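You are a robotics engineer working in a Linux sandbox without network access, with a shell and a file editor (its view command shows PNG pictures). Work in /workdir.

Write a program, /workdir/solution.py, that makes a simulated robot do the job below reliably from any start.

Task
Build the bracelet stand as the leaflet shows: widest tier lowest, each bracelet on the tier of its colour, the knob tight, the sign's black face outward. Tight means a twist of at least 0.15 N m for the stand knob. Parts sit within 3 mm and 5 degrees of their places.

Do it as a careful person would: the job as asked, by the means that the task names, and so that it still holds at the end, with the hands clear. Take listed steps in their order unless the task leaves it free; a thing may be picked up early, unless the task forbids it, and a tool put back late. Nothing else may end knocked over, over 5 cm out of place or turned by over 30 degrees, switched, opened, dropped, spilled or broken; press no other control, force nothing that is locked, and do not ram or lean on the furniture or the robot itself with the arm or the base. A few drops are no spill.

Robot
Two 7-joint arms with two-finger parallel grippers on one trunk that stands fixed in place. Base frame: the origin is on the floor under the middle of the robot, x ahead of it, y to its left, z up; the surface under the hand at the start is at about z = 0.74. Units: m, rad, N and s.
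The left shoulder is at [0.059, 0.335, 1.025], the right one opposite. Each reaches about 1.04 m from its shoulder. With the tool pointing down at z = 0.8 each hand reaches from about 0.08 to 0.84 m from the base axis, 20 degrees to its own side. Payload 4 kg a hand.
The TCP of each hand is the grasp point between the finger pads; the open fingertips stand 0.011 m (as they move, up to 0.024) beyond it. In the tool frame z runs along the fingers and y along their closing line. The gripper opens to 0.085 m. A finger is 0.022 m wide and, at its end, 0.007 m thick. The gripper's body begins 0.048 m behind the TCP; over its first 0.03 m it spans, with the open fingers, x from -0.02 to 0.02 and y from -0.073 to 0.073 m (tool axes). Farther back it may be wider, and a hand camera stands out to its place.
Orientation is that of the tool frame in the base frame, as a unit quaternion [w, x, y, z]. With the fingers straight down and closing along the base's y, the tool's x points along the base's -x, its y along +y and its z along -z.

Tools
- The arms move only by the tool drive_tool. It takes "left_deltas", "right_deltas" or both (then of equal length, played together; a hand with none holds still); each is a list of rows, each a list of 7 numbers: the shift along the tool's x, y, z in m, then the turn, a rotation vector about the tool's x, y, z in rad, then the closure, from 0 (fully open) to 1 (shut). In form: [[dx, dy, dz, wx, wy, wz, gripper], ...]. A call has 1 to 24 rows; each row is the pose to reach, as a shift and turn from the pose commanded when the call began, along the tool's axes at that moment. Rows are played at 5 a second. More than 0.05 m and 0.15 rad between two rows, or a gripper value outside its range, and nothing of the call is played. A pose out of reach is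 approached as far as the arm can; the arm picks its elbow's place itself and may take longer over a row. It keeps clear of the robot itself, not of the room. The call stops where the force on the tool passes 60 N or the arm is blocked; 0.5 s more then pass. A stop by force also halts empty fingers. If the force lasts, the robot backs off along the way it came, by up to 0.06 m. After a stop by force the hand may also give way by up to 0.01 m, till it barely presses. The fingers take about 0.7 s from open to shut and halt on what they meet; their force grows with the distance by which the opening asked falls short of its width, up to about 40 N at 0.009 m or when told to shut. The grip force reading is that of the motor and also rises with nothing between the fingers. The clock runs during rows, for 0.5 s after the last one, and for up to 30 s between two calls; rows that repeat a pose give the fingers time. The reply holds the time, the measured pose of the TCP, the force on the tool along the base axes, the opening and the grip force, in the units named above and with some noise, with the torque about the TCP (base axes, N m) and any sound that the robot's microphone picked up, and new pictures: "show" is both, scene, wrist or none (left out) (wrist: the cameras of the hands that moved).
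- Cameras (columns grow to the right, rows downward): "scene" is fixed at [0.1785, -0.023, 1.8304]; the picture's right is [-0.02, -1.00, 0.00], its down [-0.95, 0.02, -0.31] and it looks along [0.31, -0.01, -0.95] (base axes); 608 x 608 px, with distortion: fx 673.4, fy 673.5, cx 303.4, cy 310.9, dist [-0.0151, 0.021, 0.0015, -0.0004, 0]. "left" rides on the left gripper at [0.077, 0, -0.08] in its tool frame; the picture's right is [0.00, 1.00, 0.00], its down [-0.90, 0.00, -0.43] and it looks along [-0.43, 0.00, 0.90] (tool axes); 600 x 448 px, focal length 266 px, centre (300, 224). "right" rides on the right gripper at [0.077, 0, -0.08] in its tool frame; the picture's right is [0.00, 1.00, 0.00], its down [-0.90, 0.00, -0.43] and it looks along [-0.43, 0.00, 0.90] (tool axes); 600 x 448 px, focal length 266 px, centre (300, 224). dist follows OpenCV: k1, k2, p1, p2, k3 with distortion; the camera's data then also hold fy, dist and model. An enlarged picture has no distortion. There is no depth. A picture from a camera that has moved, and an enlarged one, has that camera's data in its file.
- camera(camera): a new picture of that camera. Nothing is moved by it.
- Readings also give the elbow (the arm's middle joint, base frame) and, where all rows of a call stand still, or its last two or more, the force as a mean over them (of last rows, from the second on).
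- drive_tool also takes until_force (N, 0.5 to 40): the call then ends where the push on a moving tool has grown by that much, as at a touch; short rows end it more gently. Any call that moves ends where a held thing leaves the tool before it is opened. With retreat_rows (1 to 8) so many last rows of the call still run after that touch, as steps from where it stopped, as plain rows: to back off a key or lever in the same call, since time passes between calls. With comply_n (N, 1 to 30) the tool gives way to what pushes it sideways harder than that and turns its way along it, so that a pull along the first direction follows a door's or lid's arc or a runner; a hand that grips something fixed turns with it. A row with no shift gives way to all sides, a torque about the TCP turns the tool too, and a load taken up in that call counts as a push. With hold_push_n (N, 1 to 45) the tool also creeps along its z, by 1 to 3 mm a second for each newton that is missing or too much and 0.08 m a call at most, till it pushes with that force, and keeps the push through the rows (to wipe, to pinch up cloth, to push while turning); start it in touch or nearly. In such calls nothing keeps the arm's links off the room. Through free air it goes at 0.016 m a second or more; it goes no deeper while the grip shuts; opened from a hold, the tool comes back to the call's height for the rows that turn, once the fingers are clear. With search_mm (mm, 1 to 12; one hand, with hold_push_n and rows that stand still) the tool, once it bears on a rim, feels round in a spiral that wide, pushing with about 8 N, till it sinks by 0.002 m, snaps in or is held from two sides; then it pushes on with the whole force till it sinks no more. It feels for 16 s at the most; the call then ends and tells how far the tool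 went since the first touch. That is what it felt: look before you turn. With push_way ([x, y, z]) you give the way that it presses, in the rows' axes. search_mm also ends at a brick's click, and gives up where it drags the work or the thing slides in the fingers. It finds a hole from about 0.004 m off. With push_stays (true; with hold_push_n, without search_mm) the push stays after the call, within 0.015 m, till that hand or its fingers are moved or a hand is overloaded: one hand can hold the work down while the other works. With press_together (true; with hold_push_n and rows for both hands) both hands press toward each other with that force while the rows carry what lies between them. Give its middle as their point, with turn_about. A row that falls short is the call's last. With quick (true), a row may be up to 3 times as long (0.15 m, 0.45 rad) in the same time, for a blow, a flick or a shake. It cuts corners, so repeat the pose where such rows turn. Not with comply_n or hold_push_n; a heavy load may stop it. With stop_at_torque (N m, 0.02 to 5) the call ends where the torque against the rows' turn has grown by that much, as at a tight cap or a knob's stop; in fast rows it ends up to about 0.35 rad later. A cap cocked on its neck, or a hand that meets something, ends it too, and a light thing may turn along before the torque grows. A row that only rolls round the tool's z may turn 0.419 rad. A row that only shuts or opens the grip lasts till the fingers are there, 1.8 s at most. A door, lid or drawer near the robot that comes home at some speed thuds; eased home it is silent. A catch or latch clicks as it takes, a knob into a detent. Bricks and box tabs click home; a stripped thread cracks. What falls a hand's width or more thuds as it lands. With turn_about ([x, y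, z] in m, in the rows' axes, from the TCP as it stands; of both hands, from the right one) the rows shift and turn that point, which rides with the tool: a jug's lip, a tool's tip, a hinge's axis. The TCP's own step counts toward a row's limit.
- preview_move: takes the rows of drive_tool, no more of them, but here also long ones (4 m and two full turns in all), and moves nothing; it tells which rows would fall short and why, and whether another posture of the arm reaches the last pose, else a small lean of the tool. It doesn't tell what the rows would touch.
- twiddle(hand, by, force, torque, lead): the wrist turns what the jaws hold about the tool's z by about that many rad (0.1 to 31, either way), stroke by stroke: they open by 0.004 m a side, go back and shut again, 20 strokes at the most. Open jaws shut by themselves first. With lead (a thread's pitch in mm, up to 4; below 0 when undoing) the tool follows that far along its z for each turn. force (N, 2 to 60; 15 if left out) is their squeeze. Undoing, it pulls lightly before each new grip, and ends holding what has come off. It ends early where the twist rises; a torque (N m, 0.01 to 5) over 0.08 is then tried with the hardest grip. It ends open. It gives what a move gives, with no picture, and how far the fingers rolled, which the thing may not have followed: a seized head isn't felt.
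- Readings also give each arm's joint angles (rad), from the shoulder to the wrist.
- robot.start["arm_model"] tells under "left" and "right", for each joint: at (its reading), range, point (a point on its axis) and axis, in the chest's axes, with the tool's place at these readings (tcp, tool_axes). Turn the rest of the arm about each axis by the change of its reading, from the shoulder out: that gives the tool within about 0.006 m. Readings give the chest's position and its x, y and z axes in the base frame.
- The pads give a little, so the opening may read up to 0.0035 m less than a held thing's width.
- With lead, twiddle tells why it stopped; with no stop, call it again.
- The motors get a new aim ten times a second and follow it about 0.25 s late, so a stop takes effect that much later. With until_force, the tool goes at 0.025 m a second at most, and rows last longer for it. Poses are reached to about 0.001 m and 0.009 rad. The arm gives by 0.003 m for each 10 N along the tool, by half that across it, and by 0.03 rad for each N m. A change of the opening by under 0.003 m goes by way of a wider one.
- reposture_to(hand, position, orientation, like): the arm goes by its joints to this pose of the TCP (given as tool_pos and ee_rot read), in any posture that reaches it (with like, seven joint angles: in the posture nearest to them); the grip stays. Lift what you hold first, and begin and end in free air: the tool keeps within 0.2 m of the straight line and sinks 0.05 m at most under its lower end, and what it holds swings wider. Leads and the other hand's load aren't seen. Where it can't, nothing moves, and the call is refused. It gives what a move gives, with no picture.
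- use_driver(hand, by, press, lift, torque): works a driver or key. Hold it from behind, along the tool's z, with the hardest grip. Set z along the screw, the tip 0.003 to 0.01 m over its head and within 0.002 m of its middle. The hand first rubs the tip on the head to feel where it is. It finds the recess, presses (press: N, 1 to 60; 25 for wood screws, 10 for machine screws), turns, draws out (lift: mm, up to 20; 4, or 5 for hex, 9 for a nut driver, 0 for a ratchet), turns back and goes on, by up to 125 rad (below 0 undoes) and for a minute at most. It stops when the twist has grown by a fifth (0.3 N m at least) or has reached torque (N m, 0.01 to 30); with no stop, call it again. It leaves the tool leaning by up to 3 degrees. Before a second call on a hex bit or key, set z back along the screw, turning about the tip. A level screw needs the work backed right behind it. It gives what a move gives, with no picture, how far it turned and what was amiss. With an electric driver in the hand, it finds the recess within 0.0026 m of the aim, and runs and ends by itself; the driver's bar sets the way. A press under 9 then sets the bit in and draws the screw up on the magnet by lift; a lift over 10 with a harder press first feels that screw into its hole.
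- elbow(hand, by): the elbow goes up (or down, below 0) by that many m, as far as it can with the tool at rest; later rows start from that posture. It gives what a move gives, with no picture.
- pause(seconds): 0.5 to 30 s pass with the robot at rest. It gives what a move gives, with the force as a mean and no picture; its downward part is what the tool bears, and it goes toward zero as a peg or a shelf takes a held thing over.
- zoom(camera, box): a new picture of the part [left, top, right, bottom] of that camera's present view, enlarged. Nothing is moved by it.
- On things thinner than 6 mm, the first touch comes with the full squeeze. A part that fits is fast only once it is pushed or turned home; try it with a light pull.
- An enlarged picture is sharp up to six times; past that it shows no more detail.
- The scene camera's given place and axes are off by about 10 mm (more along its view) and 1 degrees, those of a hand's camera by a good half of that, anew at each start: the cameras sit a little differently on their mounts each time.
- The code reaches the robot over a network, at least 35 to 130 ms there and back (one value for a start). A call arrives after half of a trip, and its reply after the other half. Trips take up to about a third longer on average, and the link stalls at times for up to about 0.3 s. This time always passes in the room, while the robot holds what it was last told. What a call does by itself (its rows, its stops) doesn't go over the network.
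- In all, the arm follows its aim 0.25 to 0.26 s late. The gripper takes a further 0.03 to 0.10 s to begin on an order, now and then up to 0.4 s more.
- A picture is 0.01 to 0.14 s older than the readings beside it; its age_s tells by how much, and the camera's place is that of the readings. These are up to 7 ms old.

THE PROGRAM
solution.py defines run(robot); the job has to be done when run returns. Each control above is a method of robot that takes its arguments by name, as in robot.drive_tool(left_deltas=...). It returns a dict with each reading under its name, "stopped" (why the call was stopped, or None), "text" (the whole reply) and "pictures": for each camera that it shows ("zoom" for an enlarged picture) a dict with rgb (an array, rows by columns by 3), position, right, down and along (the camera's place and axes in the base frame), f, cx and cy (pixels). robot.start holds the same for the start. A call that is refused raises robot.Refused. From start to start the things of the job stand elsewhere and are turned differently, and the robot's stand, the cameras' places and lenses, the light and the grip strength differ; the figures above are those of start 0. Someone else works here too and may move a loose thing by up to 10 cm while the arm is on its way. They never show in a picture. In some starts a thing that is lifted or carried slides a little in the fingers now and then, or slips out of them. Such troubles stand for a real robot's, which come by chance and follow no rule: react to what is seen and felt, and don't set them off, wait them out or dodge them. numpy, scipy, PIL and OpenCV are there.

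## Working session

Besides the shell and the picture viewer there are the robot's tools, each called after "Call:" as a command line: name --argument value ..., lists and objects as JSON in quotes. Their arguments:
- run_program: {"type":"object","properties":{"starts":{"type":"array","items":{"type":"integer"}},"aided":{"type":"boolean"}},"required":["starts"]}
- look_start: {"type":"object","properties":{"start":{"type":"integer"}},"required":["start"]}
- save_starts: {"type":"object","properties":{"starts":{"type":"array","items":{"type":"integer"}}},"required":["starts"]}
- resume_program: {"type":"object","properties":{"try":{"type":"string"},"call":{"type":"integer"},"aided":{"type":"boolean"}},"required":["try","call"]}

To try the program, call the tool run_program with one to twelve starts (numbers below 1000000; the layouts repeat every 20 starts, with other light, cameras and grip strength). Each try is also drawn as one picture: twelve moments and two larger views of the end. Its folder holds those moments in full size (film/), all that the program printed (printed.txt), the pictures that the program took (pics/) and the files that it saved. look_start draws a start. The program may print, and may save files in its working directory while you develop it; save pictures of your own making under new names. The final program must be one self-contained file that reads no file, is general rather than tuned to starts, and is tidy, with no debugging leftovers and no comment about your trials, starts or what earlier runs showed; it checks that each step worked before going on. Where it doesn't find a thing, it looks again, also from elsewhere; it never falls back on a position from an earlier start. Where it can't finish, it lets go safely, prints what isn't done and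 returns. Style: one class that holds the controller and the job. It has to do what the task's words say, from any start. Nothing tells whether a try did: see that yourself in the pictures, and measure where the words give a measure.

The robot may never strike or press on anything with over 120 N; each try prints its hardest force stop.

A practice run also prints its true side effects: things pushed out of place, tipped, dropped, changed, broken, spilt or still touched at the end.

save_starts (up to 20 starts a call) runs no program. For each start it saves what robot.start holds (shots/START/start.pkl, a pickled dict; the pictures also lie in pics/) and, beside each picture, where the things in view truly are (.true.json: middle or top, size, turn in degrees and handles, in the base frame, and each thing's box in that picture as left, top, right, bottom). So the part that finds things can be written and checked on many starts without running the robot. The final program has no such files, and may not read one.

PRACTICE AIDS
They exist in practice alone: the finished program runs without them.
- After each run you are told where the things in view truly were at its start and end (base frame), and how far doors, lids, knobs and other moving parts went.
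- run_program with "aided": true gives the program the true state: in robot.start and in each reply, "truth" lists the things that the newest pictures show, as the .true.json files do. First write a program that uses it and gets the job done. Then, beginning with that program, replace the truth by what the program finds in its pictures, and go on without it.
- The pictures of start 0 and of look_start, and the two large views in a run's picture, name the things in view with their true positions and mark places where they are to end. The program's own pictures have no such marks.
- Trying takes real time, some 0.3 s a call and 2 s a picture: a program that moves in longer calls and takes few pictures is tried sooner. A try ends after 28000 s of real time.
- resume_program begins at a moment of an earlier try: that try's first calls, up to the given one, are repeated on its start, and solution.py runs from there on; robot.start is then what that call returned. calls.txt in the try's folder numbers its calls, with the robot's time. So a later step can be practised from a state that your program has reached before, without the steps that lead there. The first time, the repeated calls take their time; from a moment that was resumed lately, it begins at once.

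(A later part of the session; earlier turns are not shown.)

```bash
cd /workdir && sed -n 1,400p src/60_job.py
```

```text
# ---------------------------------------------------------------- the job

TABLE_MIDDLE = np.array([0.52, -0.03])
FOUND = 0.4                               # the least score of a find that counts
ATTEMPTS = 10
TROUBLES = (RuntimeError, ValueError)     # a step that went amiss, or a picture that gave nothing to compute with
HOVER = 0.045
KNOB_RANGE = 0.4                          # from the base; a brass nut that lies farther off is no part of the stand
KNOB_TORQUE, KNOB_PITCH = 0.25, 1.25      # N m, mm
KNOB_START_TURN = 1.5
PEG_PLAY = 2.35 * DEG                     # how far a tier turns either way on its peg
SIGN_TILT = 8 * DEG
# Where the knob's hole is felt for, round the middle of the stud.
FEELERS = [np.zeros(3)] + [turn(UP * angle * DEG)[0] * radius * MM for first, radius in ((0, 1.5), (30, 2.8))
                           for angle in first + np.array((0, 180, 60, 240, 120, 300))]
# Yaw and tilt in degrees, distance, and the slopes at which a tier is off the camera's axis.
CALIBRATION_VIEWS = ((0, -25, 0.3, 0.6, 0.1), (0, 0, 0.2, -0.6, -0.25), (60, 20, 0.3, -0.6, -0.25),
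                     (120, -25, 0.3, -0.6, 0.1), (120, 20, 0.22, 0.6, -0.4), (180, -25, 0.2, 0, -0.1),
                     (180, 20, 0.25, -0.6, -0.4))


class StandBuilder:
    """The controller of both arms, what is known of the table, and the steps of the job.

    A step that finds something amiss raises RuntimeError, and the part is begun anew.
    """

    def __init__(self, robot):
        self.robot, self.readings = robot, dict(robot.start)
        self.commanded = {hand: self.tool(hand) for hand in HANDS}
        self.opening = dict.fromkeys(HANDS, FULL_OPENING)
        self.mount = {camera: inverse(self.carrier(camera)) @ picture_frame(picture)
                      for camera, picture in robot.start["pictures"].items()}
        self.table_z, self.doubt, self.clutter = 0.74, 0.04, np.zeros((0, 3))
        self.held, self.earlier_views = None, []
        self.inland = np.zeros(MAP_SHAPE)     # how far each spot lies within the area on which things stood at first
        self.overhead = self.mount["scene"][2, 2] < -0.85      # whether the scene camera looks down on the table
        self.failures, self.chance = dict.fromkeys(HANDS, 0), np.random.default_rng(0)
        self.base, self.holder, self.leaflet = make_base(), make_holder(), make_leaflet()
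        self.disc, self.knob, self.sign = make_disc(), make_knob(), make_sign()
        self.tiers, self.bracelets = ([make(level) for level in range(5)] for make in (make_tier, make_bracelet))
        self.steps = [part for pair in zip(self.tiers, self.bracelets) for part in pair]
        self.steps += [self.disc, self.knob, self.sign]
        self.things = [self.leaflet, self.base, *self.tiers, self.holder, self.sign, self.disc,
                       *self.bracelets, self.knob]

    # ------------------------------------------------------------ moving

    def call(self, control, **arguments):
        try:
            reply = getattr(self.robot, control)(**arguments)
        except self.robot.Refused as refusal:
            raise RuntimeError(f"{control} was refused ({refusal})") from refusal
        self.readings.update(reply)
        return reply

    def tool(self, hand):
        w, x, y, z = self.readings[f"{hand}_ee_rot"]
        return pose(self.readings[f"{hand}_tool_pos"], Rotation.from_quat([x, y, z, w]).as_matrix())

    def width(self, hand):
        return self.readings[f"{hand}_grip_width"]

    def above(self, hand, goal):
        return self.tool(hand)[2, 3] - goal[2, 3]

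    def play(self, hand, poses, **options):
        """Drives through these poses; gives why the hand stopped short, or None."""
        rows = in_rows([self.commanded[hand], *poses])
        closure, pressing = float(1 - self.opening[hand] / FULL_OPENING), "hold_push_n" in options
        if pressing:
            options["push_way"] = (-self.tool(hand)[2, :3]).tolist()
        while rows:
            batch = rows[:ROWS_A_CALL]
            deltas = [[*difference(self.commanded[hand], row).tolist(), closure] for row in batch]
            stopped = self.call("drive_tool", **{f"{hand}_deltas": deltas}, **options)["stopped"]
            off = np.linalg.norm(difference(self.tool(hand), batch[-1]).reshape(2, 3), axis=1)
            self.commanded[hand] = self.tool(hand) if stopped or pressing or any(off > (4.5 * MM, 0.04)) else batch[-1]
            if self.held:
                self.follow(hand)
            if stopped:
                return stopped
            rows = in_rows([self.commanded[hand], *rows[ROWS_A_CALL:]])
        return None

    def follow(self, hand):
        """Keeps up the pose of the held part, as long as the fingers have it."""
        if self.width(hand) < 0.95 * self.held.width - self.held.part.slack:
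            self.held.part.lost, self.held = True, None
            raise RuntimeError("it slipped out of the fingers")
        self.held.part.pose = self.tool(hand) @ self.held.local

    def move(self, hand, *poses):
        """Drives through free air."""
        stopped = self.play(hand, poses)
        if stopped or np.abs(difference(self.tool(hand), poses[-1]) * np.repeat((1, 0.2), 3)).max() > 0.02:
            raise RuntimeError(f"the {hand} hand fell short ({stopped})")

    def rise(self, hand, height):
        self.move(hand, shifted(self.commanded[hand], UP * height))

    def creep(self, hand, goal, force, row):
        """Goes to a pose in short rows, or till it touches; tells whether it touched."""
        start = self.commanded[hand]
        steps = np.linspace(0, difference(start, goal), int(apart(start, goal) / row) + 2)[1:]
        return bool(self.play(hand, [nudged(start, step) for step in steps], until_force=force))

    def lower(self, hand, depth, force, row=4 * MM):
        return self.creep(hand, shifted(self.commanded[hand], -UP * depth), force, row)

    def spin(self, hand, centre, angle, row, **options):
        """Turns the tool about the upright through centre."""
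        angles = np.linspace(0, angle, int(abs(angle) / row) + 2)[1:]
        start = shifted(self.commanded[hand], -centre)
        return self.play(hand, [upright(centre, a) @ start for a in angles], **options)

    def settle(self, hand, goal, tolerance, point=(0, 0, 0)):
        """Takes out what the arm's friction leaves between the tool and its goal, as seen at a point of the tool."""
        for _ in range(8):
            error, off = difference(self.tool(hand), goal), place(goal - self.tool(hand), point)
            if np.hypot(*off[:2]) < tolerance and abs(off[2]) < 2 * MM and np.linalg.norm(error[3:]) < 0.012:
                break
            self.move(hand, *[nudged(self.commanded[hand], error)] * 2)

    def touch_down(self, hand, start, depth, point):
        """Goes exactly to start, and from there down by depth or till it touches; gives how far it sank."""
        self.move(hand, shifted(self.commanded[hand], UP * max(-self.above(hand, start), 0)), start)
        self.settle(hand, start, 0.4 * MM, point)
        self.lower(hand, depth, 3, 1.2 * MM)
        return -self.above(hand, start)

    def grip(self, hand, opening):
        self.opening[hand] = np.clip(opening, 0, FULL_OPENING)
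        self.play(hand, [self.commanded[hand]])

    def others(self, *without):
        """The things whose poses are known, but for these."""
        names = [thing.name for thing in without]
        return [thing for thing in self.things if thing.pose is not None and thing.name not in names]

    def heights(self, *without):
        clouds = [place(thing.pose, thing.cloud) for thing in self.others(*without)]
        heights = height_map(np.vstack([TRUNK_CLOUD, self.clutter, *clouds]))
        return widened(heights, self.doubt) if self.doubt else heights

    def travel(self, hand, goal):
        """Goes to a pose over whatever stands in the way."""
        body, carried = hand_cloud(self.opening[hand]), []
        if self.held:
            body, carried = np.vstack([body, place(self.held.local, self.held.part.cloud)]), [self.held.part]
        heights = widened(np.maximum(self.heights(*carried), self.table_z + 0.02), 0.027)
        self.move(hand, *route(hand, self.commanded[hand], goal, body, heights))

    def parked(self, hand):
        return apart(self.commanded[hand], rest_pose(hand)) == 0

    def park(self, hand):
        """Goes up, and from there to the posture in which the scene camera sees past the arm."""
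        if not self.parked(hand):
            goal, here = rest_pose(hand), self.commanded[hand]
            high = shifted(here, UP * max(goal[2, 3] - here[2, 3], 0))
            if self.play(hand, [high]):       # a part that has just slipped out stops the first move
                self.play(hand, [high])
            rotation = np.roll(Rotation.from_matrix(goal[:3, :3]).as_quat(), 1).tolist()
            try:
                self.call("reposture_to", hand=hand, position=goal[:3, 3].tolist(), orientation=rotation,
                          like=REST_JOINTS)
            except RuntimeError:
                self.travel(hand, goal)
            self.commanded[hand], self.opening[hand] = goal, FULL_OPENING

    def stand_back(self):
        """Frees the hands and takes them clear of the table."""
        if self.held:
            self.put_down(self.held.hand, self.held.part)
        for hand in HANDS:
            self.park(hand)

    # ------------------------------------------------------------ seeing

    def carrier(self, camera):
        return self.tool(camera) if camera in HANDS else np.eye(4)

    def look(self, camera):
        self.call("pause", seconds=0.5)
        picture = self.call("camera", camera=camera)["pictures"][camera]
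        fingers = [(finger_solids(self.width(camera)), self.tool(camera))] if camera in HANDS else []
        return make_view(picture, self.carrier(camera) @ self.mount[camera], fingers)

    def closer(self, hand, view, part):
        """An enlarged picture of a part, from where the hand has just taken this view."""
        spot, size = place(part.pose, part.cloud.mean(0)), np.array(view.rgb.shape[1::-1])
        radius = (1.25 * part.radius + (0.025 if part.lost else 0.008)) * pixels_per_metre(view, spot)
        half = size / size[1] * np.clip(radius, size[1] / 12, size[1] / 2)
        middle = np.clip(project(view, spot), half, size - half)
        window = np.round([*(middle - half), *(middle + half)]).astype(int).tolist()
        picture = self.call("zoom", camera=hand, box=window)["pictures"]["zoom"]
        return self.past(make_view(picture, view.camera, view.covers), part)

    def past(self, view, target):
        """The view, told of the things that may hide the target."""
        near = [thing for thing in self.others(target) if apart(thing.pose, target.pose) < 0.3
                and thing.pose[2, 3] + thing.cloud[:, 2].max() > target.pose[2, 3] + 0.012]
        return changed(view, covers=view.covers + [(thing.solids, thing.pose) for thing in near])

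    def overlook(self, hand, again=False):
        """A view from high over this hand's half of the table; when looking again, from a little farther out."""
        spot = TABLE_MIDDLE + (-0.03, 0.32 * SIDE[hand] - 0.02)
        spot += again * self.chance.uniform((-0.03, 0.02), (0.03, 0.07)) * (1, SIDE[hand])
        self.travel(hand, aimed(np.r_[spot, self.table_z], SIDE[hand] * np.pi / 2, -15 * DEG, 0.56))
        view = self.look(hand)
        self.park(hand)
        return view

    def survey(self):
        """Looks the table over from above, and with the hands' cameras again if something is missing."""
        views = [self.look("scene")] if self.overhead else [self.overlook(hand) for hand in HANDS]
        self.scan(views)
        if any(thing.pose is None for thing in self.things):
            self.scan([self.overlook(hand, again=True) for hand in HANDS])
        return views

    def scan(self, views):
        """Finds the loose things in these views; one that doesn't show keeps its place."""
        tops = [top_view(view, np.r_[TABLE_MIDDLE, self.table_z + 0.012], 0.66, self.table_z) for view in views]
        for thing in self.things:
            if thing.lost:
                continue
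            if not thing.mounted:
                self.find_on_table(tops, thing)
            for top in tops:
                hide(top, [(shown.solids, shown.pose) for shown in (self.stand() if thing is self.base else [thing])
                           if shown.pose is not None])
        self.clutter = np.vstack([clutter_of(top) for top in tops])

    def find_on_table(self, tops, thing):
        """Seeks a thing at and near its last place or, if it has none, wherever it may be."""
        if thing is self.sign:
            searches = []
            if thing.pose is None and self.holder.pose is not None:
                thing.pose = self.holder.pose @ SIGN_IN_HOLDER
        elif thing.pose is not None:
            searches = [] if thing is self.holder else [(thing.pose, 0.01), (thing.pose, 0.13, 2)]
        elif thing is self.leaflet:
            searches = [(pose((0.72, 0, self.table_z)), 0.3, 0.5)]
        elif thing is self.knob:
            searches = [] if self.base.pose is None else [(pose(self.base.pose[:3, 3]), KNOB_RANGE, 2)]
        else:
            searches = [(pose((*TABLE_MIDDLE, self.table_z)), 0.6, 0.5)]
        for search in searches:
            score, found = highest(self.spot(top, thing, search) for top in tops)
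            if score >= FOUND:
                if thing.pose is None or displacement(thing.cloud, found, thing.pose) > 7 * MM:
                    self.relocate(thing, found)
                break

    def spot(self, top, thing, search):
        """Finds a thing by its colours, and the glossy base by its edges too: (score, pose)."""
        score, found = find(top, thing, *search)
        if thing is self.base:
            view = self.past(top.view, changed(thing, pose=found))
            found, share = fit([view], thing, found, freedom(8, 8, 0.3, 0, 5), 9 * MM)
            score = max(score, (score + share) / 2)
        return score, found

    def stand(self):
        return [self.base] + [part for part in self.steps if part.mounted]

    def relocate(self, thing, frame):
        """Gives a thing its pose; what is mounted goes along with the base."""
        for part in self.stand()[1:] if thing is self.base else []:
            part.pose = frame @ inverse(thing.pose) @ part.pose
        thing.pose = frame

    def search(self, view, part, free):
        """Fits a part in a hand's view, at its supposed pose or where its colours show near that: (pose, share)."""
        top = top_view(view, part.pose[:3, 3] + UP * 0.01, 0.25, self.table_z)
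        starts = (find(top, part, part.pose, 0.115, 2)[1], part.pose)
        return max((fit([view], part, start, free, 6 * MM) for start in starts), key=lambda result: result[1])

    def calibration_poses(self, hand, tiers):
        """Tool poses that show one of these tiers from all round; another attempt gets others."""
        sets = np.array([[aimed(tier.pose[:3, 3], first + SIDE[hand] * yaw * DEG, tilt * DEG, *aim)
                          for yaw, tilt, *aim in CALIBRATION_VIEWS]
                         for tier in tiers for first in np.arange(0, 360, 20) * DEG])
        crowd, body = crowding(self.heights()), hand_cloud(FULL_OPENING)
        costs = posture(hand, sets).effort.sum(-1) + self.chance.random(len(sets))
        return sets[cheapest(costs, lambda i: sum(crowd(hand, body, tool) for tool in sets[i]))]

    def calibrate(self, hand):
        """Corrects the pose of a hand's camera from views of the tiers; gives those that it measured."""
        self.survey()
        tiers = [tier for tier in self.tiers if tier.pose is not None]
        if not tiers:
            raise RuntimeError("no tier shows")
        sightings, felt = [], UP * FELT * MM
        for tool in self.calibration_poses(hand, tiers):
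            self.travel(hand, tool)
            wide = self.look(hand)
            for index, tier in enumerate(tiers):
                if in_picture(wide, project(wide, tier.pose[:3, 3]), 0) and apart(wide.camera, tier.pose) < 0.42:
                    found, share = self.search(self.past(wide, tier), tier, freedom(20, 20, 10))
                    if share > 0.55:
                        sightings.append((wide, index, project(wide, found[:3, 3] + felt)))
                        tier.pose = pose((*found[:2, 3], self.table_z))
        self.park(hand)
        seen = {index for _, index, _ in sightings}
        if len(sightings) < len(seen) + 5:
            raise RuntimeError("too few of its views show the tiers")
        guesses = np.array([(*tier.pose[:2, 3], self.table_z) + felt for tier in tiers])
        loose = (0.05, 2 * MM if hand == HANDS[0] else 0.3 * MM)
        step, spots, errors = adjust_camera(sightings, guesses, loose, (4 * MM, 0.6 * DEG))
        if errors.max() > 2:
            raise RuntimeError("its views of the tiers disagree")
        self.mount[hand], self.table_z = nudged(self.mount[hand], step), spots[0, 2] - felt[2]
        return [(tiers[index], spots[index]) for index in seen]

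    def calibrate_scene(self, measured):
        """Corrects the scene camera's pose by tiers whose felts' middles are known."""
        self.forget(self.things)
        view = self.look("scene")
        self.scan([view])
        sightings = [(view, index, project(view, tier.pose[:3, 3] + UP * FELT * MM))
                     for index, (tier, _) in enumerate(measured) if tier.pose is not None]
        spots = np.array([spot for _, spot in measured])
        for loose in (15 * MM, MM):           # the first pass shows up a tier that has been moved since it was measured
            step, fitted, _ = adjust_camera(sightings, spots, (loose, 0.1 * MM), (0.015, DEG))
            off = np.linalg.norm(fitted - spots, axis=1)
            sightings = [sighting for sighting in sightings if off[sighting[1]] <= max(16 * MM, np.median(off))]
        self.mount["scene"] = nudged(self.mount["scene"], step)

    def forget(self, things):
        """Has these things sought anew all over the table; the sign is found by its holder."""
        for thing in things + [self.holder] * (self.sign in things):
            thing.pose, thing.lost, thing.misses = None, False, []

    def viewpoint(self, hand, part, grasp, taken=()):
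        """A tool pose near this grasp with a clear view of the part, unlike those taken; it varies after setbacks."""
        tools, costs = viewpoints(part)
        arm = posture(hand, tools)
        costs += arm.effort + 0.2 * np.abs(arm.roll - posture(hand, grasp).roll)
        costs += self.failures[hand] * self.chance.random(len(costs))
        costs += sum(4 * ramp(tools[:, :3, :3] @ CAMERA_AXIS @ view.camera[:3, 2], 0.55, 1) for view in taken)
        sight = CAMERA_PLACE + np.outer(np.arange(0, 0.19 if part.lost else 0.13, 0.005), CAMERA_AXIS)
        crowd, body = crowding(self.heights(*[part] * part.lost)), np.vstack([hand_cloud(self.opening[hand]), sight])
        return tools[cheapest(costs, lambda i: crowd(hand, body, tools[i]))]

    def measure(self, hand, part, grasp):
        """Looks at a part from near its grasp, and takes its pose from that."""
        self.travel(hand, self.viewpoint(hand, part, grasp))
        wide = self.look(hand)
        free = freedom(10, 10, 0.3, 0, 6 * (part is self.sign))
        rough, _ = self.search(self.past(wide, part), part, free)
        view = self.closer(hand, wide, changed(part, pose=rough))
        found, share = fit([view], part, rough, free, 4 * MM)
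        turn_of = {"tier": label_turn, "bracelet": knot_turn, "sign": face_turn}.get(part.kind)
        angle = turn_of(view, part, found) if turn_of else 0
        if share < part.least_share or angle is None:
            raise RuntimeError("it can't be measured where it was seen")
        part.pose = found @ upright((0, 0, 0), angle)
        if part is self.sign and angle:
            raise RuntimeError("it faces the other way")

    def measure_stand(self, hand, view, part):
        """Takes the stand's pose from its base, and from the topmost part that this one goes on."""
        stack = [other for other in (*self.tiers, self.disc) if other.mounted and part is not self.sign]
        guide, base_view = [self.base, *stack][-1], self.past(view, self.base)
        starts = [self.base.pose @ pose((x * MM, y * MM, 0)) for x, y in ((0, 0), (8, 8), (8, -8), (-8, 8), (-8, -8))]
        frame, share = max((fit([base_view], self.base, start, freedom(6, 6, 0.5, 0, 4), 6 * MM) for start in starts),
                           key=lambda result: result[1] - 5 * apart(result[0], self.base.pose))
        if guide is not self.base:
            start = (frame if share > self.base.least_share else self.base.pose) @ guide.seat
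            found, share = fit([self.past(view, guide)], guide, start, freedom(6, 6, 0.3), 4 * MM)
            frame = found @ inverse(guide.seat)
        if share < guide.least_share:
            raise RuntimeError("the stand isn't where it was")
        self.relocate(self.base, frame)

    def measure_held(self, hand, view):
        """Takes the held part's pose from the picture; of the knob it shows too little for more than a check."""
        part, tool = self.held.part, self.tool(hand)
        found, share = fit([view], part, part.pose, np.array([6 * MM, MM, 4 * MM, 0.3 * DEG, 4 * DEG, 0]), 5 * MM, tool)
        if share < part.least_share or (part is self.knob and apart(found, part.pose) > 3 * MM):
            raise RuntimeError("it doesn't sit in the fingers as it should")
        if part is not self.knob:
            part.pose, self.held.local = found, inverse(tool) @ found

    # ------------------------------------------------------------ recovering a lost part

    def weighed(self, view, part, centre, reach, cell=CELL):
        """A top view with the evidence for a lost part's materials."""
        view = changed(view, covers=[*view.covers, (self.leaflet.solids, self.leaflet.pose)])
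        return weigh(top_view(view, centre, reach, self.table_z, cell), part, self.others(part, self.leaflet))

    def look_round(self, part):
        """Views of a lost part from three sides, and enlarged ones."""
        hand = min(HANDS, key=lambda hand: self.failures[hand] // 3 - SIDE[hand] * part.pose[1, 3] / 0.2)
        views, zooms = [], []
        for _ in range(3):
            self.travel(hand, self.viewpoint(hand, part, self.commanded[hand], views))
```

```bash
cd /workdir && sed -n 400,800p src/60_job.py
```

```text
            self.travel(hand, self.viewpoint(hand, part, self.commanded[hand], views))
            views.append(self.look(hand))
            zooms.append(self.closer(hand, views[-1], part))
        self.park(hand)
        return views, zooms

    def trace(self, part, overviews):
        """The spot on which a lost part most likely lies, by the views from above or a look round its last place."""
        heights, last = np.maximum(self.heights(part, self.leaflet), self.table_z), place(part.pose, part.middle)
        part.pose = centred(part, np.r_[last[:2], heights[map_cells(last)]])
        middle = np.r_[TABLE_MIDDLE, self.table_z + 0.012]
        finds = [whereabouts(self.weighed(view, part, middle, 0.6), part, heights, self.inland, earlier)
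                 for view, earlier in zip_longest(overviews, self.earlier_views)]
        if highest(finds)[0] < 0.2:
            middle = place(part.pose, part.middle)
            finds += [whereabouts(self.weighed(view, part, middle, 0.18), part, heights, self.inland)
                      for view in self.look_round(part)[0]]
        return highest(finds)[1]

    def examine(self, part, overviews):
        """Finds where and how a lost part lies."""
        clutter, self.clutter = self.clutter, self.clutter[:0]
        spot = self.trace(part, overviews)
        self.clutter = clutter[np.linalg.norm(clutter - spot, axis=1) > 0.09]
        part.misses.append(spot)
        guess = changed(part, pose=centred(part, spot))
        views, zooms = self.look_round(guess)
        cell = 0.7 * MM if part is self.knob else CELL
        tops = [self.weighed(view, part, spot + part.middle, 70 * cell, cell) for view in views]
        part.pose, part.misses = pose_of_lost(tops, zooms, guess, self.table_z), []
        if self.standing(part):
            part.pose, part.lost = self.levelled(part), False

    def levelled(self, part):
        """A part's pose if it stood upright where it is: on the table or, the sign, in its holder."""
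        spot = np.r_[place(part.pose, part.middle)[:2], self.table_z]
        level = upright(spot, yaw_of(part.pose))
        return level @ SIGN_IN_HOLDER if part is self.sign and apart(level, self.holder.pose) < 0.01 else level

    def standing(self, part):
        return displacement(part.cloud, part.pose, self.levelled(part)) < 6 * MM

    def threaded(self, part):
        return part is self.knob and apart(part.pose, self.base.pose @ part.seat) < part.entry

    def askew(self, part, frame):
        """How far the sign in this pose faces away from the front of the stand; other parts may face any way."""
        return abs(wrapped(yaw_of(frame) - yaw_of(self.base.pose))) * (part is self.sign)

    def ready(self, part):
        """Whether one grasp can take a part from where it is to its place."""
        return self.threaded(part) or (self.standing(part) and self.askew(part, part.pose) < 65 * DEG)

    # ------------------------------------------------------------ taking a part

    def easiest(self, part, hands, grasps, places, cost_for):
        """The hand, the grasp and the index of the place with which a part is moved most easily.

        cost_for(hand, tools) gives what else the tool poses cost that put it down, by grasp and place.
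        """
        takes, puts, costs = part.pose @ grasps, places[None] @ grasps[:, None], []
        bodies = [hand_cloud(room_for(width_of(part, grasp))) for grasp in grasps]
        levels = [ground_of(part, frame) + (2 if lean_of(frame) > TIPPED else -2) * MM
                  for frame in (part.pose, places[0])]
        at_take, at_put = (crowding(self.heights(part), level) for level in levels)
        for hand in hands:
            take, lift = (posture(hand, shifted(takes[:, None], UP * height)) for height in (0, 0.1))
            put = posture(hand, puts)
            rolls = np.abs(take.roll - put.roll) + np.abs(take.roll - posture(hand, self.commanded[hand]).roll)
            crowded = [[at_take(hand, body, tool) + self.failures[hand] * self.chance.uniform(0.5, 1.5)]
                       for body, tool in zip(bodies, takes)]
            effort = np.maximum(take.effort, lift.effort) + put.effort
            costs.append(effort + 0.1 * rolls + crowded + cost_for(hand, puts))
        i, j, k = cheapest(np.array(costs), lambda i, j, k: at_put(hands[i], bodies[j], puts[j, k]))
        return hands[i], grasps[j], k

    def plan(self, part, hands):
        """The best hand, grasp (in the part's frame) and seat (in the base's) for taking a part to the stand."""
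        grasps, grasp_costs = grasps_of(part)
        angles = np.arange(0, 360, 15)
        seats = np.array(turned(part.seat, angles))
        seat_costs = np.where(angles % (360 / part.repeats) == 0, 0, 8 if part.kind == "bracelet" else np.inf)

        def cost_for(hand, puts):
            threading = np.maximum(KNOB_START_TURN - posture(hand, puts).roll - 2.5, 0) * (part is self.knob)
            return posture(hand, vantage(part, puts)).effort + 3 * threading + grasp_costs[:, None] + seat_costs

        hand, grasp, seat = self.easiest(part, hands, grasps, self.base.pose @ seats, cost_for)
        return hand, grasp, seats[seat]

    def rests(self, part):
        """The poses in which a part can be left at a spot with room all round, and what each costs."""
        heights = self.heights(part)
        room, crowd = np.minimum(distance_to_edge(heights == 0), self.inland), crowding(heights)
        spots = np.mgrid[0.25:0.62:0.01, -0.4:0.4:0.01, self.table_z:self.table_z + 1].reshape(3, -1).T
        merit = np.minimum(room[map_cells(spots)], 0.15) - 0.15 * np.linalg.norm(spots - part.pose[:3, 3], axis=1)
        rests = resting_poses(part, spots[np.argmax(merit)], yaw_of(self.base.pose) + np.arange(0, 360, 30) * DEG)
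        return rests, np.array([righting_cost(rest, crowd) or 2 * self.askew(part, rest) for rest in rests])

    def plan_turning(self, part, hands):
        """The best hand and grasp for setting a part on the table the right way up and round, or nearer to that."""
        (grasps, grasp_costs), (rests, rest_costs) = turning_grasps(part), self.rests(part)
        taking = grasp_costs + awkwardness(part.pose @ grasps, self.table_z)
        putting = rest_costs + [awkwardness(rests @ grasp, self.table_z) for grasp in grasps]
        return self.easiest(part, hands, grasps, rests, lambda *_: taking[:, None] + putting)

    def fetch(self, part, planner):
        """Grips a part, measuring it first if it stands on the table; gives what the planner found best."""
        hand, grasp, target = planner(part, HANDS)
        if self.standing(part):
            self.measure(hand, part, part.pose @ grasp)
            _, grasp, target = planner(part, [hand])
        self.pick(hand, part, grasp)
        return hand, grasp, target

    def pick(self, hand, part, grasp):
        """Grips a measured part, after a look at whether it is still there."""
        goal, width = part.pose @ grasp, width_of(part, grasp)
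        self.opening[hand] = room_for(width)
        self.travel(hand, shifted(goal, UP * HOVER))
        found, share = fit([self.past(self.look(hand), part)], part, part.pose, freedom(5, 5, 0.3), 3 * MM)
        if not part.lost and (share < 0.25 or apart(found, part.pose) > 3.5 * MM):
            raise RuntimeError("it has been moved")
        near = shifted(goal, UP * 0.022)
        touched = self.creep(hand, near, 8, 5 * MM)
        if not touched:
            self.settle(hand, near, np.clip((self.opening[hand] - width) / 8, 0.6 * MM, 1.5 * MM))
            touched = self.lower(hand, self.above(hand, goal), 8)
        if touched and self.above(hand, goal) > 3 * MM:
            raise RuntimeError("the fingers met something on their way down")
        self.grip(hand, width - 16 * MM)
        if abs(self.width(hand) - width + 1.2 * MM) > part.slack:
            self.let_go(hand, part)
            raise RuntimeError("the fingers didn't close on it")
        local = inverse(self.tool(hand)) @ part.pose
        local[1, 3] -= place(local, part.middle)[1]
        self.held = Record(hand=hand, part=part, local=local, width=self.width(hand))

    def let_go(self, hand, part):
        self.held = None
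        self.grip(hand, room_for(self.width(hand)))
        self.rise(hand, HOVER + part.entry / 2)

    def put_down(self, hand, part):
        """Puts the held part on the table, upright if the hand can do that."""
        (rests, costs), grasp = self.rests(part), inverse(self.held.local)
        goals, crowd, body = rests @ grasp, crowding(self.heights(part)), hand_cloud(room_for(width_of(part, grasp)))
        costs += posture(hand, goals).effort + awkwardness(goals, self.table_z)
        goal = goals[cheapest(costs, lambda i: crowd(hand, body, goals[i]))]
        self.lower(hand, -0.025, 20)
        self.travel(hand, shifted(goal, UP * 0.025))
        self.lower(hand, 0.035, 4, 2.5 * MM)
        part.pose = part.pose if part.lost else self.levelled(part)
        self.let_go(hand, part)

    # ------------------------------------------------------------ setting a part in its place

    def placing(self, seat):
        """The tool pose that has the held part on this seat."""
        return self.base.pose @ seat @ inverse(self.held.local)

    def set_down(self, hand, part, goal):
        """From over its goal, lowers a held tier, disc or bracelet; tells whether it got there."""
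        near = shifted(goal, UP * (6 * MM if part.kind == "bracelet" else part.entry + 3.5 * MM))
        if not self.lower(hand, self.commanded[hand][2, 3] - near[2, 3], 5):
            self.settle(hand, near, 0.8 * MM)
            self.lower(hand, self.above(hand, goal) + 6 * MM, 5, 2.5 * MM)
        if part.kind == "bracelet":
            return self.above(hand, goal) < 5 * MM
        return self.above(hand, goal) < 3 * MM or self.work_in(hand, part, goal)

    def work_in(self, hand, part, goal):
        """Presses on a part that has stopped on its peg or stud, and turns it to and fro till it sinks."""
        for angle in (7, -14, 7):
            self.spin(hand, part.pose[:3, 3], angle * DEG, DEG, hold_push_n=12, stop_at_torque=0.15)
            if self.above(hand, goal) < part.entry - 4 * MM:
                break
        else:
            self.play(hand, [self.commanded[hand]] * 3, hold_push_n=10, search_mm=4)
        self.lower(hand, part.entry + 5 * MM, 5, 2.5 * MM)
        return self.above(hand, goal) < 3 * MM

    def untwist(self, hand, centre, count):
        """Turns so many tiers from the clockwise end of their play to its middle, the lowest first."""
        for stroke in range(count):
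            plays = (2 * (count - stroke) - 1) * (-1) ** stroke
            self.spin(hand, centre, plays * PEG_PLAY, 1.5 * DEG, stop_at_torque=0.12)

    def align(self, hand, tier):
        """Feels for the end of the stack's play, so as to leave this tier and those under it square with the base."""
        count = self.tiers.index(tier) + 1
        self.spin(hand, tier.pose[:3, 3], -(2 * count + 1) * PEG_PLAY, 0.7 * DEG, stop_at_torque=0.1)
        self.untwist(hand, tier.pose[:3, 3], count)

    def start_thread(self, hand, goal):
        """Feels for where the knob sinks deeper than with its rim on the stud, and gives it a first turn there."""
        over, hole = shifted(goal, UP * (self.knob.entry + 3.5 * MM)), self.held.local[:3, 3]
        on_rim = self.touch_down(hand, shifted(over, over[:3, 1] * 5.5 * MM), 0.012, hole)
        if not any(self.touch_down(hand, shifted(over, off), 0.012, hole) > on_rim + 1.7 * MM for off in FEELERS):
            return False
        self.held = None
        self.spin(hand, self.knob.pose[:3, 3], -KNOB_START_TURN, 0.115, hold_push_n=6)
        self.lower(hand, 4 * MM, 3, 2 * MM)
        return True

    def square_up(self, hand):
        """Stands the sign on the base in front of the slot and grips it anew, so that it is level at a known height."""
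        spot = pose(np.array([SLOT_X - 10, 0, BASE_TOP]) * MM)
        held, goal = self.held, self.placing(spot)
        self.move(hand, shifted(goal, UP * 0.035))
        self.lower(hand, 0.045, 3, 2 * MM)
        self.held = None
        self.grip(hand, 11 * MM)
        self.move(hand, shifted(self.commanded[hand], -UP * self.above(hand, goal)))
        self.grip(hand, 0)
        standing = self.tool(hand) @ held.local
        level = upright((*standing[:2, 3], (self.base.pose @ spot)[2, 3]), yaw_of(standing))
        self.held = changed(held, local=inverse(self.tool(hand)) @ level)

    def slot_in(self, hand, goal, depth):
        """Dips the sign's near corner into a slot, draws it to the slot's end, and levels the sign as it goes down."""
        home = goal @ self.held.local
        outward = home[:3, 1] * np.sign((goal - home)[:3, 3] @ home[:3, 1])
        corner = home[:3, 3] + outward * SIGN_SIZE[1] * MM / 2
        tilted = pose(corner, turn(np.cross(UP, outward) * SIGN_TILT)) @ shifted(goal, -corner)
        starts = [shifted(tilted, UP * (depth + 4 * MM) + (across * home[:3, 0] - inward * outward) * MM)
                  for inward in (7, 16) for across in (0, 0.5, -0.5, 1, -1, 1.5, -1.5)]
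        if not any(self.touch_down(hand, start, 9 * MM, place(inverse(goal), corner)) > 6.5 * MM for start in starts):
            return False
        self.creep(hand, shifted(self.commanded[hand], outward * 0.021), 4, 0.6 * MM)
        off = (self.tool(hand) - tilted)[:3, 3] * (1, 1, 0) + outward * 0.8 * MM
        self.creep(hand, shifted(goal, off - UP * 2 * MM), 5, 1.2 * MM)
        return self.above(hand, goal) < 2 * MM

    def insert(self, hand, part, seat):
        """Brings the held part to its seat, measuring both just before; the knob only onto its thread."""
        for _ in range(4):
            self.lower(hand, -0.025, 20)
            self.travel(hand, vantage(part, self.placing(seat)))
            view = self.look(hand)
            if part is self.sign:
                self.measure_stand(hand, view, part)
                self.square_up(hand)
                self.measure_stand(hand, self.look(hand), part)
                self.rise(hand, 6 * MM)
                done = self.slot_in(hand, self.placing(seat), part.entry)
            else:
                self.measure_held(hand, view)
                self.measure_stand(hand, view, part)
                goal = self.placing(seat)
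                self.move(hand, shifted(goal, UP * (part.entry + 0.018)))
                done = self.start_thread(hand, goal) if part is self.knob else self.set_down(hand, part, goal)
            if done:
                return
            self.rise(hand, part.entry)
        raise RuntimeError("it won't go into its place")

    def tighten(self, hand):
        """Screws the knob down and takes out the twist that this leaves in the tiers; tells whether it is tight."""
        self.held, self.knob.pose = None, self.base.pose @ self.knob.seat
        self.grip(hand, self.knob.width + 12 * MM)
        pads = self.knob.pose[:3, 3] + UP * 17 * MM
        self.settle(hand, grasp_at(pads, attitude(tool_yaw(self.tool(hand))), self.knob.width), 0.8 * MM)
        for _ in range(5):
            stopped = self.call("twiddle", hand=hand, by=31, lead=KNOB_PITCH, torque=KNOB_TORQUE)["stopped"]
            self.commanded[hand] = self.tool(hand)
            if stopped:
                break
        if "twist" not in (stopped or ""):
            return False
        self.grip(hand, self.knob.width - 6 * MM)
        self.untwist(hand, self.tool(hand)[:3, 3], len(self.tiers))
        return True

    def inspect(self, hand, part, seat, grasp):
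        """Measures a part that has been let go; gives how far it is off its seat, as a share of what is allowed."""
        with_stand = part.kind in ("bracelet", "sign")
        if with_stand:
            part.pose = self.base.pose @ seat
            self.travel(hand, self.viewpoint(hand, part, part.pose @ grasp))
        elif part is not self.knob:
            self.travel(hand, vantage(part, part.pose @ grasp))
        view = self.look(hand)
        if with_stand:
            self.measure_stand(hand, view, part)
            part.pose = self.base.pose @ seat
        view = self.past(view, part) if part.kind in ("tier", "disc") else self.closer(hand, view, part)
        free = {"sign": (0.5, 1, 6, 3), "knob": (1.5, 1.5, 5), "bracelet": (5, 5, 1, 1)}.get(part.kind, (5, 5, 5, 3))
        found, share = fit([view], part, part.pose, freedom(*free), 5 * MM)
        if share < part.least_share:
            raise RuntimeError("it doesn't show in its place")
        turn_of = {"bracelet": partial(knot_turn, most=30 * DEG), "sign": face_turn}.get(part.kind)
        angle = turn_of(view, part, found) if turn_of else None
        part.pose = found @ upright((0, 0, 0), angle or 0)
        off = difference(self.base.pose @ seat, part.pose)
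        aside = (8 if part.kind in ("tier", "disc") else 3) * MM      # these get so low only on their peg or stud
        twist = 0 if angle is None else abs(off[5])
        return max(np.hypot(*off[:2]) / aside, abs(off[2]) / (3.5 * MM), twist / (5 * DEG))

    def correct(self, hand, bracelet, seat, grasp):
        """Sets a bracelet that lies a little off its seat right."""
        self.pick(hand, bracelet, grasp)
        self.move(hand, shifted(self.tool(hand), UP * 8 * MM), shifted(self.placing(seat), UP * 8 * MM))
        self.set_down(hand, bracelet, self.placing(seat))
        self.let_go(hand, bracelet)

    def handle(self, part):
        """Takes a part to its place, and checks that it sits there."""
        hand, grasp, seat = self.fetch(part, self.plan)
        if not self.threaded(part):
            self.insert(hand, part, seat)
        if part.kind == "tier":
            self.align(hand, part)
        loose = part is self.knob and not self.tighten(hand)
        self.let_go(hand, part)
        off = self.inspect(hand, part, seat, grasp)
        for _ in range(3):
            if part.kind == "bracelet" and off > 0.5:
                self.correct(hand, part, seat, grasp)
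                off = self.inspect(hand, part, seat, grasp)
        if loose or off > 1:
            raise RuntimeError("it isn't tight" if loose else "it sits off its place")
        part.mounted, part.lost = True, False
        self.base.dots = masked(self.base.dots, place(seat, part.dots.points))

    def locate(self, part):
        """Looks the table over, and makes sure of where a part is; after a second setback it counts as lost."""
        overviews = self.survey()
        for thing in (self.leaflet, self.base, self.holder):
            if thing.pose is None:
                raise RuntimeError(f"the {thing.name} is nowhere to be seen")
        part.lost |= part.pose is None or part.setbacks > 1
        if part.pose is None:
            part.pose = self.base.pose @ part.seat
        if part.lost:
            self.examine(part, overviews)
        else:
            self.earlier_views = overviews

    def stage(self, part):
        """Finds a part and, if need be, sets it on the table so that it is ready to be taken to the stand."""
        for _ in range(5):
            self.locate(part)
            if self.ready(part):
                return
            self.fetch(part, self.plan_turning)
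            self.stand_back()
        raise RuntimeError("it won't stand the right way")

    def mount_part(self, part):
        """One attempt at a part; after every fourth setback it is sought afresh."""
        try:
            self.stage(part)
            self.handle(part)
        except TROUBLES:
            part.setbacks += 1
            for hand in HANDS:
                self.failures[hand] += not self.parked(hand)
            if not self.held and part.setbacks % 4 == 0:
                self.forget([part])
            raise
        self.failures = dict.fromkeys(HANDS, 0)

    def retried(self, name, step, *arguments):
        for _ in range(ATTEMPTS):
            try:
                self.stand_back()
                return step(*arguments)
            except TROUBLES as trouble:
                print(f"{name}: {trouble}")
        raise RuntimeError(f"gave up on the {name}")

    def prepare(self):
        measured = [tier for hand in HANDS for tier in self.retried(f"{hand} camera", self.calibrate, hand)]
        if self.overhead:
            self.calibrate_scene(measured)
        points = np.vstack([place(thing.pose, thing.cloud) for thing in self.others()])
        self.inland, self.doubt = depth_within(points[points[:, 2] < self.table_z + 0.02]), 0
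        self.forget(self.things)

    def build(self):
        try:
            self.prepare()
            for part in self.steps:
                self.retried(part.name, self.mount_part, part)
            print("The stand is built.")
        except TROUBLES as trouble:
            print(f"Stopped: {trouble}. Not done:", ", ".join(part.name for part in self.steps if not part.mounted))
        with suppress(*TROUBLES):
            self.stand_back()


def run(robot):
    StandBuilder(robot).build()
```

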